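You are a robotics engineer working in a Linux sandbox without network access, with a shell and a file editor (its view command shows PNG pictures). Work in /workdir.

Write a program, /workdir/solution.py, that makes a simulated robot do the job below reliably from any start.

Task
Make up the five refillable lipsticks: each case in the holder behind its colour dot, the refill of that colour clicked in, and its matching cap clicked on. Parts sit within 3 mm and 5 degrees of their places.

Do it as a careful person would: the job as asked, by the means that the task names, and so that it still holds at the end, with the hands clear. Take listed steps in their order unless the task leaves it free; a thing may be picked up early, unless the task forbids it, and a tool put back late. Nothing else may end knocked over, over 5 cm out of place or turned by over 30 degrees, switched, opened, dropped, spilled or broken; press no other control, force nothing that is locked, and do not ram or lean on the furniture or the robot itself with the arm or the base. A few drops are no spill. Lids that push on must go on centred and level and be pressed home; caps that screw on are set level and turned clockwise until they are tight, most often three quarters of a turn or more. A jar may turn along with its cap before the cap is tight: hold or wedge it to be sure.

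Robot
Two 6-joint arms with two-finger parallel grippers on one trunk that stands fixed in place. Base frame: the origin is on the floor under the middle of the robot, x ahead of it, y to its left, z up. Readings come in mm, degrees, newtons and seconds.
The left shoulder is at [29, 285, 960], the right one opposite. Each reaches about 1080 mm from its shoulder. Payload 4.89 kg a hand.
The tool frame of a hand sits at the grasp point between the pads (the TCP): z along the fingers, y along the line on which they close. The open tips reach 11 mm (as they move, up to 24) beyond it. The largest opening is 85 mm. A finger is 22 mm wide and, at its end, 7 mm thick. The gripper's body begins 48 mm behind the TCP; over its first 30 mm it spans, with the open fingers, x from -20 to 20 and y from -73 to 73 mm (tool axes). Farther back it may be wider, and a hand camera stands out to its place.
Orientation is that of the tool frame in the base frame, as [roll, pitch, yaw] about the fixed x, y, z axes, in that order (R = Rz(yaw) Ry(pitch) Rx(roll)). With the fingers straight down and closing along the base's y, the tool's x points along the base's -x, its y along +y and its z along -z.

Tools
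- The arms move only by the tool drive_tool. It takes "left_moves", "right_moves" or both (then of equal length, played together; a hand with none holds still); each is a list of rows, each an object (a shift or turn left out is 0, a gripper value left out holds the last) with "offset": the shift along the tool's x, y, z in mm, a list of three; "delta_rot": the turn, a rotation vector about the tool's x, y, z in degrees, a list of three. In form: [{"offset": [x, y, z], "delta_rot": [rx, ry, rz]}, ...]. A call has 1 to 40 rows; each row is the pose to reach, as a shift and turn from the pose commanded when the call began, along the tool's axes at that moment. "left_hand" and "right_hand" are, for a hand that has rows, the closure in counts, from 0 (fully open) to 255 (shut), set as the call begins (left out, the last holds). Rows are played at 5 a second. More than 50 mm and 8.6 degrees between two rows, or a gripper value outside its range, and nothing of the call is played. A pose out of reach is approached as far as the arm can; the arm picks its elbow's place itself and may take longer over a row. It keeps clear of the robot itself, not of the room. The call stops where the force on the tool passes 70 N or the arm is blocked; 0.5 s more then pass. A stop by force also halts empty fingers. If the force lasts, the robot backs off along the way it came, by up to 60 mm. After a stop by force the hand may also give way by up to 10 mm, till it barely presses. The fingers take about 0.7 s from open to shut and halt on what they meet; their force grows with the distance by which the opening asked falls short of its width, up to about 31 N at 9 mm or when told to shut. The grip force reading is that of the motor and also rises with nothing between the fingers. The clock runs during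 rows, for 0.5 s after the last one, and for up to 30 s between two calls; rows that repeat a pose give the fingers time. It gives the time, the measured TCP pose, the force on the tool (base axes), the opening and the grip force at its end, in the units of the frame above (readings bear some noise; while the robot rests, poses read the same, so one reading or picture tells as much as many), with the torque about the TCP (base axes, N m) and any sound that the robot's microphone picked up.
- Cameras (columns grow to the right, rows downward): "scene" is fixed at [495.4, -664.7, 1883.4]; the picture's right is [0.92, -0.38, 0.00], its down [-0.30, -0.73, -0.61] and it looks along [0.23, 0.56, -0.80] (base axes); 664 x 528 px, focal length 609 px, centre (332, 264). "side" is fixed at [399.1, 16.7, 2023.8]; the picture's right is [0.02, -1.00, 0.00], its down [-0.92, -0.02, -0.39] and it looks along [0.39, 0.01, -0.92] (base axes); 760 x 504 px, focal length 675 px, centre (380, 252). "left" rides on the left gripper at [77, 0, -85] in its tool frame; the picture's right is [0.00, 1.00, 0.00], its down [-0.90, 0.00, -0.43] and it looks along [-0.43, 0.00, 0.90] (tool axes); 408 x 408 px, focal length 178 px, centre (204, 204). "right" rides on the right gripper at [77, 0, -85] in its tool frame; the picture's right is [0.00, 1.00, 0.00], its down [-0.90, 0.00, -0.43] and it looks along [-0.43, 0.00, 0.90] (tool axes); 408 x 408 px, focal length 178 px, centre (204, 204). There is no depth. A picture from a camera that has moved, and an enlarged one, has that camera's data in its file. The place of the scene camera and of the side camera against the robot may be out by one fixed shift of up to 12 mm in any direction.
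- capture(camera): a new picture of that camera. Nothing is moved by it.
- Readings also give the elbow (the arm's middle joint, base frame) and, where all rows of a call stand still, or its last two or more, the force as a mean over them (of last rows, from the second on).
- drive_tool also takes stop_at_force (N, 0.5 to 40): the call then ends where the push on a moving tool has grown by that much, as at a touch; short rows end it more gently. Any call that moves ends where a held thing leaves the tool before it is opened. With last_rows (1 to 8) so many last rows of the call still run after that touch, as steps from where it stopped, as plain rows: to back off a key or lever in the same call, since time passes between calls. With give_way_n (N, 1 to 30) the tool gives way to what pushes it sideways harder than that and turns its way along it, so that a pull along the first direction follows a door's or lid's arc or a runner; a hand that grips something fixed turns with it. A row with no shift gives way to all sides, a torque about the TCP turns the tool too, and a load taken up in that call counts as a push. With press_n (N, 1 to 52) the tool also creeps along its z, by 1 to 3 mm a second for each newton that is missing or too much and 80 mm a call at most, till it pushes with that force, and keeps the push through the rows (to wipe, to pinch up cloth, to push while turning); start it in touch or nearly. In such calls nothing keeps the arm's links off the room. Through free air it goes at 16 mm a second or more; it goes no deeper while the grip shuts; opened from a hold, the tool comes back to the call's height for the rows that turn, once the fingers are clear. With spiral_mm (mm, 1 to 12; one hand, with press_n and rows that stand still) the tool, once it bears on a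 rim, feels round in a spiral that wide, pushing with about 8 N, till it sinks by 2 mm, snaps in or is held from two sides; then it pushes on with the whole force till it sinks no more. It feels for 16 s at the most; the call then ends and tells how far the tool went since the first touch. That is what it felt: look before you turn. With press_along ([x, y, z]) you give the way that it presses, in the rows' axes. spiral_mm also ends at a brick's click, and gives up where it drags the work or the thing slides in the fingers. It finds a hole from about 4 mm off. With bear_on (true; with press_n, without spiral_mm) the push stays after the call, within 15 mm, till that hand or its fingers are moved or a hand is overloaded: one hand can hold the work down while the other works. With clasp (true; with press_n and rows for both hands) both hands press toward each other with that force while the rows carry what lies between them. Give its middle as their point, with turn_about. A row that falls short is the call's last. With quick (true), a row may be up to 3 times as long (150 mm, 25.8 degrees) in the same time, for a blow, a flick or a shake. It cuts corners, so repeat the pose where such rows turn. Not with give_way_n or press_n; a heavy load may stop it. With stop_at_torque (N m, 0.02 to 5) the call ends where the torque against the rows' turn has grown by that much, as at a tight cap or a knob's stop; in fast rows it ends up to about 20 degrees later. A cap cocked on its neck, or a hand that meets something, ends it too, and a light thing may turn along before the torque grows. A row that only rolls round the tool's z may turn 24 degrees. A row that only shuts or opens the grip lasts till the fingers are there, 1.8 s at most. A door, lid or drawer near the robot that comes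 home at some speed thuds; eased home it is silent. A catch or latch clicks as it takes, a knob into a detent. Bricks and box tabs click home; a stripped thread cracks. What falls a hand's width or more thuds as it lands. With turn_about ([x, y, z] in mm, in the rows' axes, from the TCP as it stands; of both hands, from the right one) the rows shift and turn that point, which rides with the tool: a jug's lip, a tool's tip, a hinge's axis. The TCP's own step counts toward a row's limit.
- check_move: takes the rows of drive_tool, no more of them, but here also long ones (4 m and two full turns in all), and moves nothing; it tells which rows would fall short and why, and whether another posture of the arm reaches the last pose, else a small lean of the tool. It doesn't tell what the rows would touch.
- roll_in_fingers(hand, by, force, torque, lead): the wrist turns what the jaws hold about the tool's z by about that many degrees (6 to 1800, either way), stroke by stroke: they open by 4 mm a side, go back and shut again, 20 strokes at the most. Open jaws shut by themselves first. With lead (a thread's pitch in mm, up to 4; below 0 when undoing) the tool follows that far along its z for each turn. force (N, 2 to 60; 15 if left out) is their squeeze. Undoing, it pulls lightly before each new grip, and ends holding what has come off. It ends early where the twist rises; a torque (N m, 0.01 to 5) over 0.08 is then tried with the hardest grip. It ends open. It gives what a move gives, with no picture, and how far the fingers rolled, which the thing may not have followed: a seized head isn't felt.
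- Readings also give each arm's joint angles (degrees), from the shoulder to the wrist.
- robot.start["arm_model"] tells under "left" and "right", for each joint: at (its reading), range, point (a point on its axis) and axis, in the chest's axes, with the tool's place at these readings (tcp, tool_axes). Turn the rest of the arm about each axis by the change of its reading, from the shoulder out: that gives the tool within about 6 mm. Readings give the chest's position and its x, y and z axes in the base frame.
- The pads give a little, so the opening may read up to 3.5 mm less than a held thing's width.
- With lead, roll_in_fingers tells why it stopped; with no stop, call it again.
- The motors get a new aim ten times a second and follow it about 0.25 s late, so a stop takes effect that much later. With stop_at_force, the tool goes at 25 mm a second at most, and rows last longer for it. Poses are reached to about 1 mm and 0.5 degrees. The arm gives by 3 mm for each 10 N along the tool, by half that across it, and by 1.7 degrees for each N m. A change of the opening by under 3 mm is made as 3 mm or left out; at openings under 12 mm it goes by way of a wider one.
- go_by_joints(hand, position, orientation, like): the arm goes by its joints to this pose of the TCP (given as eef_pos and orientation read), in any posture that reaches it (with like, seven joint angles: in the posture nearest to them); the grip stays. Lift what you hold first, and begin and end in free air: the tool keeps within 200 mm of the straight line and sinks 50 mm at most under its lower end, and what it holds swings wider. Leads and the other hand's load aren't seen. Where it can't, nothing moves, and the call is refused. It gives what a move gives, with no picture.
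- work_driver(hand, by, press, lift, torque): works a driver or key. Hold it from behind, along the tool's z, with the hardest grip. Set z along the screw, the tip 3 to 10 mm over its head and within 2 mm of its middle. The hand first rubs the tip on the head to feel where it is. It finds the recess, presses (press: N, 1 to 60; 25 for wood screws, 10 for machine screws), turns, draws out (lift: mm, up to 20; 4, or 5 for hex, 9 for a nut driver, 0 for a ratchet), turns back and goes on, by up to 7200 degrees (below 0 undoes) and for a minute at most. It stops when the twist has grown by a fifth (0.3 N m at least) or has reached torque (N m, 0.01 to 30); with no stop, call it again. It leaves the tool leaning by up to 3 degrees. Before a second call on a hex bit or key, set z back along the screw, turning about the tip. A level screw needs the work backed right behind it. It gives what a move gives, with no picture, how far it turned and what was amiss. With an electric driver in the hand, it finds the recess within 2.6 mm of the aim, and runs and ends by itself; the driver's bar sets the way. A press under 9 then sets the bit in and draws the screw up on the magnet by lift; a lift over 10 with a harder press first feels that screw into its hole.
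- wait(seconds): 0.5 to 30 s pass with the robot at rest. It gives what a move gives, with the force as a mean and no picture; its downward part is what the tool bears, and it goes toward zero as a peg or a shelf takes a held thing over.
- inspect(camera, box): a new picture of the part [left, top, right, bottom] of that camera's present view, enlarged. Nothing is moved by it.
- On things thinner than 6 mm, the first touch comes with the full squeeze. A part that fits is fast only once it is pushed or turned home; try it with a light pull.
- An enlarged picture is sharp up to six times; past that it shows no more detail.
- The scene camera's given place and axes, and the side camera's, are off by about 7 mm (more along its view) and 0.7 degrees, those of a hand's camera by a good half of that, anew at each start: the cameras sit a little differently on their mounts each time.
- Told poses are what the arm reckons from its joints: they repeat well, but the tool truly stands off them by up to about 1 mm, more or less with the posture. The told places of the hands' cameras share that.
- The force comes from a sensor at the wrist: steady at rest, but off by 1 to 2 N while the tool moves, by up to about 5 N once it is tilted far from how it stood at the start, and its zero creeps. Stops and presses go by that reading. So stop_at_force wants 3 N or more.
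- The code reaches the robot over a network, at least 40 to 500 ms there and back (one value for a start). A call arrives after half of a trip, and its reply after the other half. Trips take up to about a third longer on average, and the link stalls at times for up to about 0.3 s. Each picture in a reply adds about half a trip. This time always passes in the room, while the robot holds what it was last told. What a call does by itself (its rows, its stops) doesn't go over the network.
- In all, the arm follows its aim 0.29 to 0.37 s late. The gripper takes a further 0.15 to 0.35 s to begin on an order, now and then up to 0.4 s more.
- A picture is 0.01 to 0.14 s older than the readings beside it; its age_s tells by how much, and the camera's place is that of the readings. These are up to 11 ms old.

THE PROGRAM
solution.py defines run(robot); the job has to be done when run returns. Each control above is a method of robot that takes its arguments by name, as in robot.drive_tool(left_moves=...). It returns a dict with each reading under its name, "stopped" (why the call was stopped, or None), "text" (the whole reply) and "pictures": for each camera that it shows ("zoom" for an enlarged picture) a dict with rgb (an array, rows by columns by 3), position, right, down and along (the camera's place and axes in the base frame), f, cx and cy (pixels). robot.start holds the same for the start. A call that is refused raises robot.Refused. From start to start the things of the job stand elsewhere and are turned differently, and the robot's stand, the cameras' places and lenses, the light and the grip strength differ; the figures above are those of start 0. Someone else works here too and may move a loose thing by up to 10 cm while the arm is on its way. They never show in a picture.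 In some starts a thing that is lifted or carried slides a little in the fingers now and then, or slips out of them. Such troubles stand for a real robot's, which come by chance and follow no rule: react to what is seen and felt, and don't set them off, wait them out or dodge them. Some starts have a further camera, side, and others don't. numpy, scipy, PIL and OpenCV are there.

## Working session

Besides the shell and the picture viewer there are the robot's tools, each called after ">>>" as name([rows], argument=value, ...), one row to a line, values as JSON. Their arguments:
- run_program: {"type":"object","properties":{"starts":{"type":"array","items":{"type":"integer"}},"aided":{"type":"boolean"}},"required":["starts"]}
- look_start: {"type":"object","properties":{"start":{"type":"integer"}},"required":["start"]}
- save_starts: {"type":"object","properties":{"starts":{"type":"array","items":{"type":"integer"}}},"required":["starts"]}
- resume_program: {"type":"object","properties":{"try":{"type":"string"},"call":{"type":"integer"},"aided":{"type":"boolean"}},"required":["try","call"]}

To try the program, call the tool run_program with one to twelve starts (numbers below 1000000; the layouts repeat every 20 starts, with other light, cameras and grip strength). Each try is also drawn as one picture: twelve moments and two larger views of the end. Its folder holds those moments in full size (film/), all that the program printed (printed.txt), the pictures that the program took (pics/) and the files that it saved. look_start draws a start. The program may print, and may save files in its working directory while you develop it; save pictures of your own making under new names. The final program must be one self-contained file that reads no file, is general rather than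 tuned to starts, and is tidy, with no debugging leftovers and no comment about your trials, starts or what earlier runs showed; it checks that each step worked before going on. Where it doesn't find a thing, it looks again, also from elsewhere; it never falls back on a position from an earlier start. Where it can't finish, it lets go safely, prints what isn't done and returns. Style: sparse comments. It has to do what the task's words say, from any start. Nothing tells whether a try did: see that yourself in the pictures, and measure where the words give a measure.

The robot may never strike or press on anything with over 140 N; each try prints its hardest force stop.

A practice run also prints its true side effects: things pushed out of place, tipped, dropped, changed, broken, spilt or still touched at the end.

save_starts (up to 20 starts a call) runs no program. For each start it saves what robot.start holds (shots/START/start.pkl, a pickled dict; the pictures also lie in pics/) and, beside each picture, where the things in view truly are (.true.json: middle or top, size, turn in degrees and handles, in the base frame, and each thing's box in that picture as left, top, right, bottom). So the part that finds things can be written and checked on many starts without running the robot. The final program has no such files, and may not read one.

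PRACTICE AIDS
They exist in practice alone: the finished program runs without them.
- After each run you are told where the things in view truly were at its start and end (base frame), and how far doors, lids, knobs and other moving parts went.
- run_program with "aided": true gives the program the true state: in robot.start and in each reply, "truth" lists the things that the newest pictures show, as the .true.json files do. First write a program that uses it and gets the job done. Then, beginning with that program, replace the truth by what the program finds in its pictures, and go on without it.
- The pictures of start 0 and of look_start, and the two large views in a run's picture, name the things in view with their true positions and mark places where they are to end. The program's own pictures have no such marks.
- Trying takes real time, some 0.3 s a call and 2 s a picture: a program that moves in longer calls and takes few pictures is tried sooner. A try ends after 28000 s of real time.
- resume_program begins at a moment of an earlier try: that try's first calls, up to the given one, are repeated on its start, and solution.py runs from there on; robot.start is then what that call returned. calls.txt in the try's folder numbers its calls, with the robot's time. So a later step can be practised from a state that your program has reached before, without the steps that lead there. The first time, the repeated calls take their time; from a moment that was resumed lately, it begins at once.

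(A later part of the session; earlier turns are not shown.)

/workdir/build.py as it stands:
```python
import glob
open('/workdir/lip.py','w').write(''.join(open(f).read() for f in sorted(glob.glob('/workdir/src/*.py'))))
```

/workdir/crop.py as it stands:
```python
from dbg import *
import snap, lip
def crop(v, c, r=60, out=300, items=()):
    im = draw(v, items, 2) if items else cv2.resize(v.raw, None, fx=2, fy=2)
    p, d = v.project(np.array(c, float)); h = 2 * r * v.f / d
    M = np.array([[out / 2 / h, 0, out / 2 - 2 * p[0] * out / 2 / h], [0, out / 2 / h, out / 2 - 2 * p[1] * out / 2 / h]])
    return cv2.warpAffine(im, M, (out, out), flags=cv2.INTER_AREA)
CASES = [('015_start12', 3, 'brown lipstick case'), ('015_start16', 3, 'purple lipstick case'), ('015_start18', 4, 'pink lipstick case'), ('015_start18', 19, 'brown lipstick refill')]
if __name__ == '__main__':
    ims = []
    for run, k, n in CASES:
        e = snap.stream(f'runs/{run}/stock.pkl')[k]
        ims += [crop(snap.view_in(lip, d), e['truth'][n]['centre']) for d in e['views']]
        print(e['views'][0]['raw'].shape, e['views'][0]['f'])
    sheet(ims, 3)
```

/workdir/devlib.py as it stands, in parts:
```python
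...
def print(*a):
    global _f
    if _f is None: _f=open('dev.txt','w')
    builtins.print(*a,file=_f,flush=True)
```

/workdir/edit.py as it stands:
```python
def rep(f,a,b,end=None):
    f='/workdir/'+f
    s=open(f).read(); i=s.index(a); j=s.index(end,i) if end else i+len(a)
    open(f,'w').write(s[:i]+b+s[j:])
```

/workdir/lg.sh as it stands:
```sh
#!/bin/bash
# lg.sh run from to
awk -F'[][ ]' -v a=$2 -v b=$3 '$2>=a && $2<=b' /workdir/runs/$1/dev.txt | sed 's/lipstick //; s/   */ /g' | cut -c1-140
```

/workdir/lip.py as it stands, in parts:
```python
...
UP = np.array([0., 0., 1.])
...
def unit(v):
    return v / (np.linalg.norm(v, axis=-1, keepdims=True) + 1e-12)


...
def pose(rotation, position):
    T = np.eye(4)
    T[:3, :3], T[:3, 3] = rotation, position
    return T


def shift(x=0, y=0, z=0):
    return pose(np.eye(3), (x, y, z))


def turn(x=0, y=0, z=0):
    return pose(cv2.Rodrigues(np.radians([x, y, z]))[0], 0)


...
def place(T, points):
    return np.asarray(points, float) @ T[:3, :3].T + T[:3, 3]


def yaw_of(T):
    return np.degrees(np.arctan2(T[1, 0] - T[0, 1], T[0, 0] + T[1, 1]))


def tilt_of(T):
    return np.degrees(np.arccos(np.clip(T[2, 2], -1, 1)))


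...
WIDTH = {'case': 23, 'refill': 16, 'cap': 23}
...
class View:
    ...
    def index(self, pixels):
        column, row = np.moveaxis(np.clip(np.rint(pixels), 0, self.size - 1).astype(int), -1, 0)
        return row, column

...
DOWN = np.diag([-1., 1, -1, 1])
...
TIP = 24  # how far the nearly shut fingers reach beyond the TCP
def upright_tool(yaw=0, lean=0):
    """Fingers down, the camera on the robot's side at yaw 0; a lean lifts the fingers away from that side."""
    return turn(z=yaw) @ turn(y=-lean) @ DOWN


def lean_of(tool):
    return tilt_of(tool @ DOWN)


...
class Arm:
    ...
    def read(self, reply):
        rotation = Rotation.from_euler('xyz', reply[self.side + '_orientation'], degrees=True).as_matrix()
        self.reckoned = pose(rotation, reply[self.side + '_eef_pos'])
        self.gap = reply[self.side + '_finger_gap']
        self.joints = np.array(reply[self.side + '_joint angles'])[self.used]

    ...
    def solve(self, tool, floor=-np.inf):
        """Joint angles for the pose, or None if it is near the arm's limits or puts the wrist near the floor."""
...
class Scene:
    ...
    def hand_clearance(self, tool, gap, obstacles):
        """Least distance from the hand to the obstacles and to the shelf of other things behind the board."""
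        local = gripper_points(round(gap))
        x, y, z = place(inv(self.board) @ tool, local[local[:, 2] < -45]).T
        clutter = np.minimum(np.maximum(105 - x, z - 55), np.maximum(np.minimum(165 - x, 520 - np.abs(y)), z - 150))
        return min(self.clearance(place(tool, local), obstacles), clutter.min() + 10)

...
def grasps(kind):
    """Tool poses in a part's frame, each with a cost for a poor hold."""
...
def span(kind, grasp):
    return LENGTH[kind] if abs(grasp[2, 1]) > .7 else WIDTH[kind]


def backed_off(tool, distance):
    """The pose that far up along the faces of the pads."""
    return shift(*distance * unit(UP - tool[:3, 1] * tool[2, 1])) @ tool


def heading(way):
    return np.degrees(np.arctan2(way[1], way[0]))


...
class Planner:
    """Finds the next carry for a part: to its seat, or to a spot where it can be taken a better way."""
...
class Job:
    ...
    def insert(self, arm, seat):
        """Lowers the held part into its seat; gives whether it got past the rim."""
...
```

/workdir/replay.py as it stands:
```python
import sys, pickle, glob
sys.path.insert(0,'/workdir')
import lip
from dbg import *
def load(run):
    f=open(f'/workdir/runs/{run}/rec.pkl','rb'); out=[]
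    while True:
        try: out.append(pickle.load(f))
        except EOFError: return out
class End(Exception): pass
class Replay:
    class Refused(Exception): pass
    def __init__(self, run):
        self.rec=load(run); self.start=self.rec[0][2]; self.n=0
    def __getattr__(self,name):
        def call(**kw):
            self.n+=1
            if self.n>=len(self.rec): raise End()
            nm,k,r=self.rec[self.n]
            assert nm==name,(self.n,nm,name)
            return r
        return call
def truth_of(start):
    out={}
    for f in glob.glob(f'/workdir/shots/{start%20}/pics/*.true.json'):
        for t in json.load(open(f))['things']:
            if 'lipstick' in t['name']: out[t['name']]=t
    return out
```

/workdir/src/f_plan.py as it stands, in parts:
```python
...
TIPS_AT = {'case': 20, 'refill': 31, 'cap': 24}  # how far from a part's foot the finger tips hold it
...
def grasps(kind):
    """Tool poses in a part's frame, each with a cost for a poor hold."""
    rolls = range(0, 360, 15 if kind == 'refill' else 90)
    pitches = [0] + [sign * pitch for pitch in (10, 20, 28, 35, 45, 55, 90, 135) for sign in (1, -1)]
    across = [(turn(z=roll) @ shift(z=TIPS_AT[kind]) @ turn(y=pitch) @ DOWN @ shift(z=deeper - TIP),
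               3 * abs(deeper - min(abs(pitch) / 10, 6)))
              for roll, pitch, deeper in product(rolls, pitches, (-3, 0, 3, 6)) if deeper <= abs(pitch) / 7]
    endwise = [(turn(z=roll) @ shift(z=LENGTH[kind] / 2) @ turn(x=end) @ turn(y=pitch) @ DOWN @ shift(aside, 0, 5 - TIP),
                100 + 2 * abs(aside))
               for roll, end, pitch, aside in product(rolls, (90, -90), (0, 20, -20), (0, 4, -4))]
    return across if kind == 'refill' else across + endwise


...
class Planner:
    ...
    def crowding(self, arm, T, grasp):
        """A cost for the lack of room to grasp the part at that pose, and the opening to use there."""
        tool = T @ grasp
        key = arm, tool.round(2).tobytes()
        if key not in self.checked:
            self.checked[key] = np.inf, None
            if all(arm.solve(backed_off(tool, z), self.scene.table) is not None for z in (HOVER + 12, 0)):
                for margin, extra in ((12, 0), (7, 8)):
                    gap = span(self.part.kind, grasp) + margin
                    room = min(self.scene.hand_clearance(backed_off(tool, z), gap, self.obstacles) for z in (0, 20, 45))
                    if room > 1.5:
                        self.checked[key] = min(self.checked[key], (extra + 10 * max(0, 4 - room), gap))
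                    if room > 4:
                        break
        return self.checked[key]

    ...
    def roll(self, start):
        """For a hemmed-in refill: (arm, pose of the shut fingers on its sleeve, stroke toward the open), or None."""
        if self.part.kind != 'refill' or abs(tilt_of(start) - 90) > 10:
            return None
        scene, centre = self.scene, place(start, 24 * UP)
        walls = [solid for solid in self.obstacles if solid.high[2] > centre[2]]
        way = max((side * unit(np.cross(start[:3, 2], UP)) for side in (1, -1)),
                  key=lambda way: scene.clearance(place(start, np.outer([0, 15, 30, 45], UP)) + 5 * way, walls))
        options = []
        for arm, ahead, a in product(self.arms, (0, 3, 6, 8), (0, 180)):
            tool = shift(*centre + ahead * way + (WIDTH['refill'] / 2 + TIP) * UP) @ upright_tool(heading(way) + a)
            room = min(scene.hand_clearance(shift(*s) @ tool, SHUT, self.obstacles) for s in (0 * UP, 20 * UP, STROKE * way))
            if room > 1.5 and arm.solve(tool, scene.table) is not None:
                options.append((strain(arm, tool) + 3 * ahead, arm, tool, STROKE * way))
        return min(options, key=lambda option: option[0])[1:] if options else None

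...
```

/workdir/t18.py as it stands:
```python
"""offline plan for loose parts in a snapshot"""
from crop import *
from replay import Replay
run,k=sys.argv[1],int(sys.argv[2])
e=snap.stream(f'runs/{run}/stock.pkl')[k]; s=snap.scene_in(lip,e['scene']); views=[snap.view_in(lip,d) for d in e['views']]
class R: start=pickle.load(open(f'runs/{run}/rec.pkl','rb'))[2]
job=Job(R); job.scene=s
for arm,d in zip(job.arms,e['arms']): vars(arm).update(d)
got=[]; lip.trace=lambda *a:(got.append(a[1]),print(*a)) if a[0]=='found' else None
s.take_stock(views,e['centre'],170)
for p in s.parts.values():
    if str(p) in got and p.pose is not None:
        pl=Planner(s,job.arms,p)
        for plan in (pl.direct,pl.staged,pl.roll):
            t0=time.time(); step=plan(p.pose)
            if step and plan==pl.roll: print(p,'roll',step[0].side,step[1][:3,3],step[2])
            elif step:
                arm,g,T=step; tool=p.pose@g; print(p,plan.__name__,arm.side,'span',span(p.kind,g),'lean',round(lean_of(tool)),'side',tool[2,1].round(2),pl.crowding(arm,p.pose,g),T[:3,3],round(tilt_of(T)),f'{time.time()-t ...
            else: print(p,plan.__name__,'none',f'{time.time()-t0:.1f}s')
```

>>> resume_program(try="015_start1", call=297, aided=true)

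```text
start 1: the program ran to its end; ended at 778 s after 57 calls; force stops 0; side effects: lip cap purple is still touched; picture: runs/020_start1/film.png
truly, at the start (base frame, mm): red lipstick case middle [717.0, 307.0, 786.0], turned -102.0 degrees; pink lipstick case middle [717.0, 199.0, 786.0], turned -95.0 degrees; orange lipstick case middle [717.0, 415.0, 786.0], turned -88.0 degrees; purple lipstick case middle [717.0, 253.0, 786.0], turned -81.0 degrees; brown lipstick case middle [717.0, 361.0, 786.0], turned -74.0 degrees; red lipstick refill middle [735.0, -273.0, 801.0], turned -90.0 degrees; pink lipstick refill middle [779.0, -129.0, 801.0], turned -90.0 degrees; orange lipstick refill middle [779.0, -321.0, 801.0], turned -90.0 degrees; purple lipstick refill middle [779.0, -225.0, 801.0], turned -90.0 degrees; brown lipstick refill middle [735.0, -177.0, 801.0], turned -90.0 degrees; red lipstick cap middle [797.0, 199.0, 794.0], turned -80.0 degrees; pink lipstick cap middle [797.0, 361.0, 794.0], turned -86.0 degrees; orange lipstick cap middle [797.0, 253.0, 794.0], turned -92.0 degrees; purple lipstick cap middle [797.0, 415.0, 794.0], turned -98.0 degrees; brown lipstick cap middle [797.0, 307.0, 794.0], turned -104.0 degrees; eye pencil middle [919.0, -318.0, 835.0], turned -89.0 degrees
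truly, at the end (base frame, mm): red lipstick case middle [765.0, 134.0, 798.0], turned -86.0 degrees; pink lipstick case middle [769.0, 88.0, 798.0], turned -86.0 degrees; orange lipstick case middle [772.0, 42.0, 798.0], turned -86.0 degrees; purple lipstick case middle [774.0, -4.0, 798.0], turned -86.0 degrees; brown lipstick case middle [778.0, -49.0, 798.0], turned -86.0 degrees; red lipstick refill middle [765.0, 134.0, 826.0], turned -86.0 degrees; pink lipstick refill middle [769.0, 88.0, 826.0], turned -86.0 degrees; orange lipstick refill middle [772.0, 42.0, 826.0], turned -87.0 degrees; purple lipstick refill middle [774.0, -4.0, 826.0], turned -89.0 degrees; brown lipstick refill middle [778.0, -49.0, 826.0], turned -67.0 degrees; red lipstick cap middle [745.0, 231.0, 780.0], turned -120.0 degrees; pink lipstick cap middle [769.0, 88.0, 841.0], turned -86.0 degrees; orange lipstick cap middle [772.0, 42.0, 841.0], turned -86.0 degrees; purple lipstick cap middle [774.0, -3.0, 892.0], turned -86.0 degrees; brown lipstick cap middle [797.0, 307.0, 794.0], turned -104.0 degrees; lipstick holder middle [766.0, 42.0, 782.0], turned -86.0 degrees
('015_start1', 6)
dev limit
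```

```bash
cd /workdir && ./lg.sh 020_start1 0 60
```

```text
[7 658s] STOCK 0 real call 7
[7 658s] found red cap [750.6 180.1 780.9] 90 1 0.0 1.49
[7 658s] MOVE red cap left lean 0 0 yaw 89 60 to [768. 217. 781.] 90
[9 667s] refind red cap 28.42 [ 0.18 -0.34 0.02] [-0.01 -0.01 0.08]
[12 678s] gripped red cap 50.9 [-0.23 0.01 -0.15]
[15 682s] track red cap 8.26 8.26 [-0.17 -1.45 -1.45] 0.08
[17 687s] drive_tool touch 
[17 687s] set down red cap -0.7
[18 688s] opened [ 0. -0.1 0. ]
[19 690s] MOVE pink cap left lean 0 0 yaw 4 4 to [769. 88. 816.] 0
[21 693s] refind pink cap 59.33 [ 1.02 -0.29 -0.14] [ 0.08 -0.17 -0.13]
[24 702s] gripped pink cap 22.8 [ 0.25 -0.11 0.12]
[27 708s] track pink cap 7.29 7.29 [-0.36 -0.61 -0.46] -0.48
[27 708s] holder [ 0.21 0.28 -0.27] -0.03 0.64 308 0.99
[29 717s] lowered cap -0.08 [0.29 0.22]
[30 719s] drive_tool snap
[30 719s] pressed 18 snap [ 0.6 -0.4 -1.2]
[31 721s] opened [ 0.12 -0.11 0.3 ]
[33 723s] holder [ 0.14 -0.32 -0.11] -0.01 0.66 245 0.97
[33 723s] refind pink cap 51.46 [ 0.08 0.13 -0.2 ] [0.19 0.16 0.04]
[33 723s] MOVE orange cap left lean 0 0 yaw -1 4 to [773. 42. 816.] 0
[35 726s] refind orange cap 45.23 [ 0.51 -0.34 -0.14] [ 0.07 -0.17 -0.62]
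[38 735s] gripped orange cap 22.8 [0.15 0.2 0.6 ]
[41 741s] track orange cap 16.67 16.67 [-0.34 -0.7 -0.51] -0.37
[41 741s] holder [ 0.01 0.21 -0.32] 0.01 0.6 311 0.99
[43 750s] lowered cap -0.16 [0.3 0.34]
[44 752s] drive_tool snap
[44 752s] pressed 18 snap [ 0. -0.5 -1.2]
[45 754s] opened [-0.28 -0.01 0.4 ]
[47 756s] holder [-0.21 -0.09 0.04] -0.13 0.59 224 0.98
[47 756s] refind orange cap 49.45 [ 0.61 0.35 -0.33] [0.22 0.01 0.18]
[47 756s] MOVE purple cap left lean 0 0 yaw -8 4 to [776. -3. 816.] 0
[49 759s] refind purple cap 60.37 [ 1.14 -0.51 -0.08] [ 0.01 -0.17 0.53]
[52 769s] gripped purple cap 22.8 [0.57 0.05 0.07]
[55 776s] track purple cap 16.28 16.28 [-0.24 -0.62 -0.35] -0.46
[55 776s] holder [-0.15 0.1 -0.41] 0.2 0.59 294 0.99
[56 778s] END real 319.06 cpu 5.7
```

```bash
cd /workdir && cat >> t18.py <<'EOF'
if len(sys.argv)>3:
    p=s.parts['refill',sys.argv[3]]; pl=Planner(s,job.arms,p); start=p.pose; centre=place(start,24*UP); print(start, centre, s.holder[:3,3])
    for way in (unit(np.cross(start[:3,2],UP))*q for q in (1,-1)):
      for ahead in (0,3,6,8):
        for a in (0,180):
            tool = shift(*centre + ahead * way + (8 + TIP) * UP) @ upright_tool(heading(way) + a)
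            print(way,ahead,a,[round(s.hand_clearance(shift(*q) @ tool, SHUT, pl.obstacles),1) for q in (0 * UP, 20 * UP, STROKE * way)],[arm.solve(tool,s.table) is not None for arm in job.arms])
EOF
sed -i 's/for plan in (pl.direct,pl.staged,pl.roll):/for plan in (pl.direct,pl.staged,pl.roll) if len(sys.argv)<4 else ():/' t18.py; python3 t18.py 015_start16 13 pink
```

```text
found purple case [ 857.2 -106.3  803. ] 43 1 0.0 2.059602655709819
found pink refill [880.2   4.7 803. ] 90 1 0.0 1.3933221509576854
[[ -0.     0.05   1.   847.74]
 [  0.     1.    -0.05   6.23]
 [ -1.     0.    -0.   803.04]
 [  0.     0.     0.     1.  ]] [871.71   5.13 803.03] [855.5  -60.97 794.91]
[-0.05 -1.    0.  ] 0 0 [np.float64(-0.3), np.float64(7.0), np.float64(-0.3)] [False, False]
[-0.05 -1.    0.  ] 0 180 [np.float64(-0.3), np.float64(7.0), np.float64(-0.3)] [False, False]
[-0.05 -1.    0.  ] 3 0 [np.float64(-0.3), np.float64(9.9), np.float64(-0.3)] [False, False]
[-0.05 -1.    0.  ] 3 180 [np.float64(-0.3), np.float64(9.9), np.float64(-0.3)] [False, False]
[-0.05 -1.    0.  ] 6 0 [np.float64(-0.3), np.float64(12.9), np.float64(-0.3)] [False, False]
[-0.05 -1.    0.  ] 6 180 [np.float64(-0.3), np.float64(12.9), np.float64(-0.3)] [False, False]
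[-0.05 -1.    0.  ] 8 0 [np.float64(-0.3), np.float64(13.4), np.float64(-0.3)] [False, False]
[-0.05 -1.    0.  ] 8 180 [np.float64(-0.3), np.float64(13.4), np.float64(-0.3)] [False, False]
[ 0.05  1.   -0.  ] 0 0 [np.float64(-0.3), np.float64(7.0), np.float64(-4.0)] [False, False]
[ 0.05  1.   -0.  ] 0 180 [np.float64(-0.3), np.float64(7.0), np.float64(-4.0)] [False, False]
[ 0.05  1.   -0.  ] 3 0 [np.float64(0.2), np.float64(4.0), np.float64(-6.8)] [True, False]
[ 0.05  1.   -0.  ] 3 180 [np.float64(0.2), np.float64(4.0), np.float64(-6.8)] [True, False]
[ 0.05  1.   -0.  ] 6 0 [np.float64(-0.4), np.float64(1.3), np.float64(-5.8)] [True, False]
[ 0.05  1.   -0.  ] 6 180 [np.float64(-0.4), np.float64(1.3), np.float64(-5.8)] [True, False]
[ 0.05  1.   -0.  ] 8 0 [np.float64(-0.4), np.float64(-0.4), np.float64(-6.8)] [True, False]
[ 0.05  1.   -0.  ] 8 180 [np.float64(-0.4), np.float64(-0.4), np.float64(-6.8)] [True, False]
```

```bash
cd /workdir && python3 - <<'EOF'
import sys; sys.path.insert(0,'/workdir')
from edit import rep
rep('src/f_plan.py', "    across = [(", """    across = [(turn(z=roll) @ shift(z=TIPS_AT[kind] + along) @ turn(y=pitch) @ DOWN @ shift(z=deeper - TIP),
               3 * abs(deeper - min(abs(pitch) / 10, 6)) + 5 * abs(along))
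              for roll, pitch, deeper, along in product(rolls, pitches, (-3, 0, 3, 6), (0, 9, -9))
              if deeper <= abs(pitch) / 7 and (along == 0 or deeper == 6 and kind != 'case')]
""", end="    endwise = ")
rep('src/f_plan.py', "        for arm, ahead, a in product(self.arms, (0, 3, 6, 8), (0, 180)):", """        for arm, ahead, (a, lean) in product(self.arms, (0, 3, 6), ((0, 0), (180, 0), (90, 12), (270, 12))):
            tip = shift(*centre + ahead * way + (WIDTH['refill'] / 2 + lean / 5) * UP) @ upright_tool(heading(way) + a, lean)
            tool = tip @ shift(z=-TIP)
""", end="            room = min(")
EOF
python3 build.py; python3 t18.py 015_start16 13; cat tplan.py | head -30
```

```text
found purple case [ 857.2 -106.3  803. ] 43 1 0.0 2.059602655709819
found pink refill [880.2   4.7 803. ] 90 1 0.0 1.3933221509576854
purple case direct none 0.0s
purple case staged right span 23 lean 33 side 0.03 (np.float64(9.39341297761689), 30) [793.38 -91.1  767.91] 0 0.7s
pink refill direct none 0.1s
pink refill staged none 31.3s
pink refill roll none 0.1s
from sv import *
import pickle
class R:
    class Refused(Exception): pass
for st in map(int,sys.argv[1:]):
    R.start=pickle.load(open(f'shots/{st}/start.pkl','rb'))
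    arms=[Arm(R,h) for h in HANDS]
    tr=truth_of(st); rr=tr['red lipstick refill']['centre']
    s=Scene(shift(rr[0]+22,rr[1]+313,768.8)); s.pockets=dict(zip(PALETTE,POCKET_Y))
    for n,t in tr.items():
        if n.split()[-1] in KINDS:
            k=n.split()[-1]; Rm=turn(z=t['yaw']) if t['tilt']<45 else turn(z=t['yaw']+90)@turn(y=90)
            s.parts[k,n.split()[0]].pose=shift(*t['centre'])@Rm@shift(z=-LENGTH[k]/2+.3)
    t0=time.time(); out=''
    for kind in KINDS:
        for it in range(20):
            parts=[p for p in s.parts.values() if p.kind==kind and not p.fitted and p.pose is not None]
            if not parts: break
            pl=[Planner(s,arms,p) for p in sorted(parts,key=lambda p: tilt_of(p.pose)>20)]
            for plan,P in product((Planner.direct,Planner.staged),pl):
                if step:=plan(P,P.part.pose): break
            else: out+=f' NOPLAN {[str(p) for p in parts]}'; break
            a,g,T=step; p=P.part; fit=plan is Planner.direct
            if lean_of(p.pose@g)>1 or lean_of(T@g)>1 or not fit or abs(yaw_of(T@g@DOWN))>10 or P.crowding(a,p.pose@g)[0]>0:
                out+=f" |{p.colour[:3]}{kind[:3]} {a.side[0]} {lean_of(p.pose@g):.0f}/{yaw_of(p.pose@g@DOWN):.0f}>{lean_of(T@g):.0f}/{yaw_of(T@g@DOWN):.0f} c{P.crowding(a,p.pose@g)[0]:.0f}"+('' if fit else f" {'U' if tilt_of(T)<10 else 'L'}{place(inv(s.board),T[:3,3])[:2].round()}")
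            p.pose=T; p.fitted=fit
    print(st,s.board[:2,3],f'{time.time()-t0:.0f}s',out,flush=True)
```

```bash
cd /workdir && python3 - <<'EOF'
import sys; sys.path.insert(0,'/workdir')
s=open('t18.py').read(); i=s.index("if len(sys.argv)>3:\n    p=")
open('t18.py','w').write(s[:i]+'''if len(sys.argv)>3:
    p=s.parts[sys.argv[4],sys.argv[3]]; pl=Planner(s,job.arms,p); start=p.pose; rows=[]
    for g,poor in grasps(p.kind):
        tool=start@g
        if abs(tool[2,1])<.6 and lean_of(tool)<56:
            rows.append((round(min(s.hand_clearance(backed_off(tool,z),span(p.kind,g)+7,pl.obstacles) for z in (0,20,45)),1),round(lean_of(tool)),round(yaw_of(tool@DOWN)),round(tool[2,1],2),round(tilt_of(g@DOWN)),round(poor),tool))
    for r in sorted(rows,key=lambda r:-r[0])[:14]: print(*r[:-1],[[arm.solve(backed_off(r[-1],z),s.table) is not None for z in (0,67)] for arm in job.arms])
''')
EOF
python3 t18.py 015_start16 13 pink refill
```

```text
found purple case [ 857.2 -106.3  803. ] 43 1 0.0 2.059602655709819
found pink refill [880.2   4.7 803. ] 90 1 0.0 1.3933221509576854
2.1 0 -3 0.0 90 45 [[False, False], [False, False]]
2.1 0 177 -0.0 90 45 [[False, False], [False, False]]
1.4 35 -3 0.0 55 46 [[False, False], [False, False]]
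-0.5 38 -7 -0.26 55 46 [[False, False], [False, False]]
-0.7 45 -12 -0.5 55 26 [[False, False], [False, False]]
-0.8 38 -7 -0.26 55 26 [[False, False], [False, False]]
-1.1 35 -3 0.0 55 16 [[False, False], [False, False]]
-1.4 35 -3 0.0 55 26 [[False, False], [False, False]]
-1.6 38 2 0.26 55 46 [[False, False], [False, False]]
-2.0 45 -3 0.0 45 4 [[False, False], [False, False]]
-2.3 38 -7 -0.26 55 16 [[False, False], [False, False]]
-2.4 45 -3 0.0 45 22 [[False, False], [False, False]]
-2.4 45 -12 -0.5 55 16 [[False, False], [False, False]]
-2.5 38 2 0.26 55 26 [[False, False], [False, False]]
```

```bash
cd /workdir && python3 - <<'EOF'
import sys; sys.path.insert(0,'/workdir')
from edit import rep
rep('src/f_plan.py', "(10, 20, 28, 35, 45, 55, 90, 135)", "(10, 20, 28, 35, 45, 55, 75, 90, 105, 135)")
rep('src/f_plan.py', "(-3, 0, 3, 6), (0, 9, -9))", "(-3, 0, 3, 6), (0, 7, 13, -10))")
rep('tplan.py', "P.crowding(a,p.pose@g)", "P.crowding(a,p.pose,g)"); rep('tplan.py', "P.crowding(a,p.pose@g)", "P.crowding(a,p.pose,g)")
rep('tplan.py', "if lean_of(p.pose@g)>1 or lean_of(T@g)>1 or not fit or abs(yaw_of(T@g@DOWN))>10 or", "if not fit or abs(place(g,TIP*UP)[2]-TIPS_AT[kind])>6.5 or abs((p.pose@g)[2,1])>.05 or")
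rep('tplan.py', "c{P.crowding", "z{place(g,TIP*UP)[2]-TIPS_AT[kind]:.0f} s{(p.pose@g)[2,1]:.1f} c{P.crowding")
EOF
python3 build.py; export OMP_NUM_THREADS=1; python3 t18.py 015_start16 13; python3 tplan.py 0 1 2 3 4 5 6 7 8 9 > /tmp/a.txt & python3 tplan.py 10 11 12 13 14 15 16 17 18 19; wait; cat /tmp/a.txt
```

```text
found purple case [ 857.2 -106.3  803. ] 43 1 0.0 2.059602655709819
found pink refill [880.2   4.7 803. ] 90 1 0.0 1.3933221509576854
purple case direct none 0.0s
purple case staged right span 23 lean 33 side 0.03 (np.float64(9.39341297761689), 30) [793.38 -91.1  767.91] 0 0.7s
pink refill direct none 0.1s
pink refill staged none 36.4s
pink refill roll none 0.1s
10 [ 857. -110.] 12s  |purcap l 0/-8>0/-0 z3 s0.0 c0 U[-62.  30.] |brocap l 10/-14>10/-0 z-0 s0.0 c1 U[-62. -30.] |pincap l 0/102>0/-0 z0 s0.0 c0 L[ 16. 190.] |pincap l 45/-0>45/90 z0 s0.0 c0 U[-10. 190.] |oracap l 0/18>0/-30 z2 s0.0 c0 L[-49.  52.] |oracap r 45/-120>45/0 z0 s0.0 c0 U[-62.  30.]
11 [ 757. -110.] 4s  |oracap r 35/-64>55/0 z0 s0.0 c0 U[-62.  30.]
12 [707. -10.] 3s  |oracap l 35/-42>55/0 z0 s0.0 c0 U[-10. 190.]
13 [757.  40.] 5s  |redcap l 0/102>0/-30 z7 s0.0 c0 L[ 12. 177.] |redcap l 45/150>45/0 z0 s0.0 c12 U[-10. 190.] |oracap l 35/-54>55/0 z0 s0.0 c0 U[-10. 190.]
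14 [ 857. -110.] 8s  |purcap l 0/-8>0/-0 z3 s0.0 c0 U[-62.  30.] |brocap l 10/-14>10/-0 z-0 s0.0 c0 U[-62. -30.] |pincap l 0/101>0/-0 z0 s0.0 c0 L[ 16. 190.] |pincap l 45/-0>45/90 z0 s0.0 c0 U[-10. 190.]
15 [807. -10.] 7s  |redcap l 0/101>0/-0 z0 s0.0 c0 L[-36. 150.] |redcap l 45/-0>45/90 z0 s0.0 c0 U[-62. 150.] |oracap l 0/125>0/-0 z0 s0.0 c0 L[ 16. 190.] |oracap l 45/-0>45/180 z0 s0.0 c0 U[-62.  30.] |purcap l 35/-48>55/0 z0 s0.0 c0 U[-62.  30.]
16 [857. -60.] 9s  |brocas l 0/16>0/-0 z0 s0.0 c0 U[-62. -30.] |brocap l 0/-14>0/-0 z0 s0.0 c0 U[-62. -30.] |purcap l 15/135>15/-60 z-1 s0.0 c0 L[-49.   8.] |purcap r 45/120>45/0 z0 s0.0 c0 U[-62. -30.]
17 [857.  90.] 13s  |brocap l 0/-149>0/30 z2 s0.0 c0 L[-49. -52.] |brocap r 45/120>45/0 z0 s0.0 c0 U[-62. -90.]
18 [757.  40.] 3s  |brocap l 35/-69>55/0 z0 s0.0 c0 U[-62. -30.]
19 [707.  90.] 4s  |pincap l 35/-66>55/0 z0 s0.0 c0 U[-10. 190.] |purcap l 45/157>45/0 z0 s0.0 c1 U[-62.  30.]
0 [807. -60.] 7s  |pincas l 0/-5>0/-0 z0 s0.0 c8 |purcap l 15/132>15/-60 z-1 s0.0 c0 L[-49.   8.] |purcap r 45/120>45/0 z0 s0.0 c0 U[-62. -30.]
1 [757.  40.] 3s 
2 [807. -10.] 3s 
3 [807. -60.] 4s  |purcap l 45/-120>45/0 z0 s0.0 c1 U[-62.  30.]
4 [857. -60.] 6s  |brocas l 0/16>0/-0 z0 s0.0 c0 U[-62. -30.] |brocap l 0/-14>0/-0 z0 s0.0 c0 U[-62. -30.]
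5 [857. -60.] 6s  |brocas l 0/16>0/-0 z0 s0.0 c0 U[-62. -30.] |brocap l 0/-14>0/-0 z0 s0.0 c0 U[-62. -30.]
6 [807.  90.] 5s  |purcap l 45/-78>45/0 z0 s0.0 c1 U[-62.  30.]
7 [857. -10.] 12s  |purcap l 15/123>15/-60 z-1 s0.0 c0 L[-49.   8.] |purcap r 45/120>45/0 z0 s0.0 c0 U[-62. -30.] |brocap l 0/10>0/-150 z2 s0.0 c0 L[-49. -52.] |brocap r 45/120>45/0 z0 s0.0 c0 U[-62. -90.]
8 [757. -60.] 3s  |brocap l 45/-79>45/0 z0 s0.0 c1 U[-62. -30.]
9 [857. -60.] 10s  |brocas l 0/16>0/-0 z0 s0.0 c0 U[-62. -30.] |brocap l 0/76>0/-0 z0 s0.0 c0 U[-62. -30.] |pincap l 0/130>0/-0 z0 s0.0 c0 L[ 16. 190.] |pincap l 45/-0>45/90 z0 s0.0 c0 U[-10. 190.] |purcap l 45/16>45/180 z0 s0.0 c1 U[-62.  30.]
```

```bash
cd /workdir && ls && wc -l src/*.py && cat mk.sh && cat stub.py && cat final.py
```

```text
__pycache__
build.py
colfit.py
colfit2.py
colfit3.py
colfit4.py
colrep.py
colset.py
colset2.py
crop.py
dbg.py
devlib.py
drops.py
dump015.py
dumpfirst.py
edit.py
ex.py
final.py
lg.sh
lip.py
mk.sh
mont.py
noise.py
noise2.py
pics
replay.py
runs
shots
snap.py
solution.py
src
start0
stocks.py
stub.py
sv.py
t1.py
t10.py
t11.py
t12.py
t13.py
t14.py
t15.py
t16.py
t17.py
t18.py
t2.py
t3.py
t4.py
t5.py
t6.py
t7.py
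t8.py
t9.py
tplan.py
v
  162 src/a_base.py
   50 src/b_kit.py
  294 src/c_view.py
  187 src/d_arm.py
  299 src/e_scene.py
  158 src/f_plan.py
  387 src/g_job.py
 1537 total
#!/bin/bash
# mk.sh LIMIT DROPS [run stock]
cd /workdir; python3 build.py
R=None; [ -n "$3" ] && R="$3"
sed "s/^LIMIT = .*/LIMIT = $1/; s/^DROPS = .*/DROPS = $2/; s/^RESUME = .*/RESUME = $R/" stub.py > solution.py
import sys, pickle, time, traceback
sys.path.insert(0, '/workdir')
import numpy as np
import lip, snap
np.set_printoptions(precision=2, suppress=True, linewidth=200)
LIMIT = 950
DROPS = 0  # per kind
RESUME = None

class Rec:
    def __init__(self, robot, first):
        self._r = robot; self.Refused = robot.Refused; self.n = 0; self.t = 0; self.job = None; self.inhand = {}
        self.f = open('rec.pkl', 'wb'); self.log = open('dev.txt', 'w'); self.views = open('inhand.pkl', 'wb')
        self.rng = np.random.default_rng(int(first['pictures']['scene']['rgb'].sum()) + int(time.time())); self.extra = 0
        self.victims = [f'{c} {k}' for k in lip.KINDS for c in self.rng.permutation(list(lip.PALETTE))[:DROPS]]
        self.truth = {}; self.note(robot.start); self.t0 = robot.start.get('t', 0)
        pickle.dump(('start', {}, first), self.f)
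        self.start = {k: v for k, v in first.items() if k != 'truth'}
    def note(self, r):
        held = {f'{a.load.colour} lipstick {a.load.kind}': a for a in (self.job.arms if self.job else []) if a.load}
        self.inhand = {k: v for k, v in self.inhand.items() if k in held}
        for t in r.get('truth') or []:
            old = self.truth.get(t['name'])
            if t['name'] in held and held[t['name']].side + '_eef_pos' in r:
                s = held[t['name']].side
                T = lip.pose(lip.Rotation.from_euler('xyz', r[s + '_orientation'], degrees=True).as_matrix(), r[s + '_eef_pos'])
                p = lip.place(lip.inv(T), t['centre']); tl = abs(t.get('tilt', 0) - lip.tilt_of(T @ held[t['name']].hold))
                q = self.inhand.setdefault(t['name'], (p, tl))
                if np.linalg.norm(p - q[0]) > 2 or abs(tl - q[1]) > 2.5:
                    self.say('      TRUE SLIP', t['name'], (p - q[0]).round(1), 'tilt', t.get('tilt'), 'off', round(tl), t['centre']); self.inhand[t['name']] = p, tl
            elif old and 'centre' in t and (np.abs(np.subtract(old['centre'], t['centre'])).max() > 2.5 or abs(old.get('tilt',0)-t.get('tilt',0)) > 2.5):
                self.say('      TRUE MOVED', t['name'], np.subtract(t['centre'], old['centre']), t['centre'], t.get('yaw'), t.get('tilt'))
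            self.truth[t['name']] = t
    def say(self, *a):
        if a[0] == 'inhand':
            _, arm, v, part = a
            pickle.dump(dict(n=self.n, part=(part.kind, part.colour), hold=arm.hold, cast=arm.cast, gap=arm.gap, side=arm.side, truth=self.truth.get(f'{part.colour} lipstick {part.kind}'),
                             view=dict(raw=v.raw, f=v.f, centre=v.centre, camera=v.camera, told=v.told, tool=v.tool)), self.views); self.views.flush()
            return
        print(f'[{self.n} {self.t:.0f}s]', *[round(float(x), 2) if isinstance(x, (float, np.floating)) else x for x in a], file=self.log, flush=True)
    def drop(self, kw):
        arm = next((a for a in self.job.arms if a.load), None)
        rows = arm and kw.get(arm.side + '_moves')
        if not rows or len(kw) > 1 or np.linalg.norm(rows[-1]['offset'][:2]) < 60 or str(arm.load) not in self.victims: return None
        self.victims.remove(str(arm.load))
        M = [lip.shift(*q['offset']) @ lip.turn(*q['delta_rot']) for q in rows]
        j = min(int(self.rng.integers(1, len(rows) + 2)), len(rows)); key = arm.side + '_moves'
        self._r.drive_tool(**{key: rows[:j]})
        rest = [lip.inv(M[j - 1]) @ T for T in (M + M[-1:] * 3)[j:j + 3]]
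        self._r.drive_tool(**{key: [dict(offset=T[:3, 3].tolist(), delta_rot=lip.rotvec(T).tolist()) for T in rest], arm.side + '_hand': int(3 * (85 - arm.gap - 8))})
        self._r.wait(seconds=1)
        r = dict(self._r.drive_tool(**{key: [dict(offset=[0, 0, 0], delta_rot=[0, 0, 0])], arm.side + '_hand': 255})); r['stopped'] = 'injected drop'
        self.extra += 3; self.say('DROP', str(arm.load), j, len(rows), 'calls', self.n + self.extra)
        return r
    def __getattr__(self, name):
        def call(**kw):
            if self.t0 and self.t - self.t0 > LIMIT or not RESUME and self.t > LIMIT: sys.exit()
            self.n += 1
            r = self.drop(kw) if name == 'drive_tool' and DROPS else None
            r = r or getattr(self._r, name)(**kw)
            pickle.dump((name, kw, {k: v for k, v in r.items() if k != 'pictures' or name != 'drive_tool'}), self.f); self.f.flush()
            self.t = r.get('t', self.t)
            if r.get('stopped') or r.get('heard'):
                why = str(r.get('stopped') or '')
                self.say('    ', name, 'touch' if 'as much as was asked' in why else why[:150], r.get('heard', ''))
            self.note(r)
            return {k: v for k, v in r.items() if k != 'truth'}
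        return call

def run(robot):
    global RESUME
    if RESUME:
        r = robot.wait(seconds=.5); here = [np.array(r[s + '_eef_pos']) for s in lip.HANDS]
        RESUME = min(RESUME, key=lambda c: min(np.linalg.norm(snap.stream(f'/workdir/runs/{c[0]}/stock.pkl')[c[1]]['views'][-1]['tool'][:3, 3] - p) for p in here))
        print(RESUME)
    rec = Rec(robot, pickle.load(open(f'/workdir/runs/{RESUME[0]}/rec.pkl', 'rb'))[2] if RESUME else robot.start)
    stock, out = lip.Scene.take_stock, open('stock.pkl', 'wb')
    def take_stock(self, views, centre, radius):
        rec.say('STOCK', rec.stocks, 'real call', rec.n + rec.extra); rec.stocks += 1
        pickle.dump(dict(n=rec.n, scene=snap.scene_out(self), views=[snap.view_out(v) for v in views], centre=centre, radius=radius, truth=dict(rec.truth), arms=[snap.arm_out(a) for a in rec.job.arms]), out); out.flush()
        return stock(self, views, centre, radius)
    lip.Scene.take_stock = take_stock; rec.stocks = 0
    lip.trace = lambda *a: rec.say(*a) if a[0] not in ('views', 'dots') else None
    lip.print = lambda *a: (rec.say('PRINT', *a), print(*a))
    init = lip.Job.__init__
    def hook(self, robot):
        init(self, robot); rec.job = self
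    lip.Job.__init__ = hook
    t = time.time()
    try:
        if RESUME:
            e = snap.stream(f'/workdir/runs/{RESUME[0]}/stock.pkl')[RESUME[1]]
            job = lip.Job(rec); r = rec.wait(seconds=.5); rec.t0 = r['t']
            for arm, d in zip(job.arms, e['arms']): vars(arm).update(d); arm.read(r)
            job.scene = snap.scene_in(lip, e['scene'])
            for p in job.scene.parts.values(): p.tries = p.searches = 0
            print(job.assemble())
        else:
            lip.run(rec)
    except SystemExit:
        print('dev limit')
    except Exception:
        rec.say(traceback.format_exc()); print(traceback.format_exc()[-300:])
    rec.say('END real', time.time() - t, 'cpu', time.process_time())
"""lip.py -> solution.py without the trace calls."""
import ast, re, subprocess, sys
subprocess.run([sys.executable, '/workdir/build.py'])
src = open('/workdir/lip.py').read()
lines = src.split('\n'); drop = set()
for node in ast.walk(ast.parse(src)):
    if isinstance(node, ast.Expr) and isinstance(node.value, ast.Call) and getattr(node.value.func, 'id', '') == 'trace':
        drop |= set(range(node.lineno - 1, node.end_lineno))
    if isinstance(node, ast.FunctionDef) and node.name == 'trace':
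        drop |= set(range(node.lineno - 1, node.end_lineno + 2))
out = '\n'.join(l for k, l in enumerate(lines) if k not in drop and not l.rstrip().endswith('# dev'))
assert 'trace' not in out
compile(out, 'solution.py', 'exec')
open('/workdir/solution.py', 'w').write(out)
tree = ast.parse(out)
names = [n.id for n in ast.walk(tree) if isinstance(n, ast.Name) and isinstance(n.ctx, ast.Load)] + [n.attr for n in ast.walk(tree) if isinstance(n, ast.Attribute) and isinstance(n.ctx, ast.Load)]
for n in ast.walk(tree):
    if isinstance(n, (ast.FunctionDef, ast.ClassDef)) and n.name not in names and not n.name.startswith('__') and n.name != 'run': print('unused def', n.name)
    if isinstance(n, ast.FunctionDef):
        loads = {m.id for m in ast.walk(n) if isinstance(m, ast.Name) and isinstance(m.ctx, ast.Load)}
        for m in ast.walk(n):
            if isinstance(m, ast.Name) and isinstance(m.ctx, ast.Store) and m.id not in loads and m.id != '_': print('unused local', n.name, m.id)
            if isinstance(m, ast.arg) and m.arg not in loads and m.arg not in ('self', 'cls'): print('unused arg', n.name, m.arg)
    if isinstance(n, (ast.Name, ast.Attribute)) and isinstance(n.ctx, ast.Store) and (getattr(n, 'id', None) or n.attr) not in names + ['_']: print('unused', getattr(n, 'id', None) or n.attr)
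print(len(out.split('\n')), 'lines; longest', max(map(len, out.split('\n'))))
```

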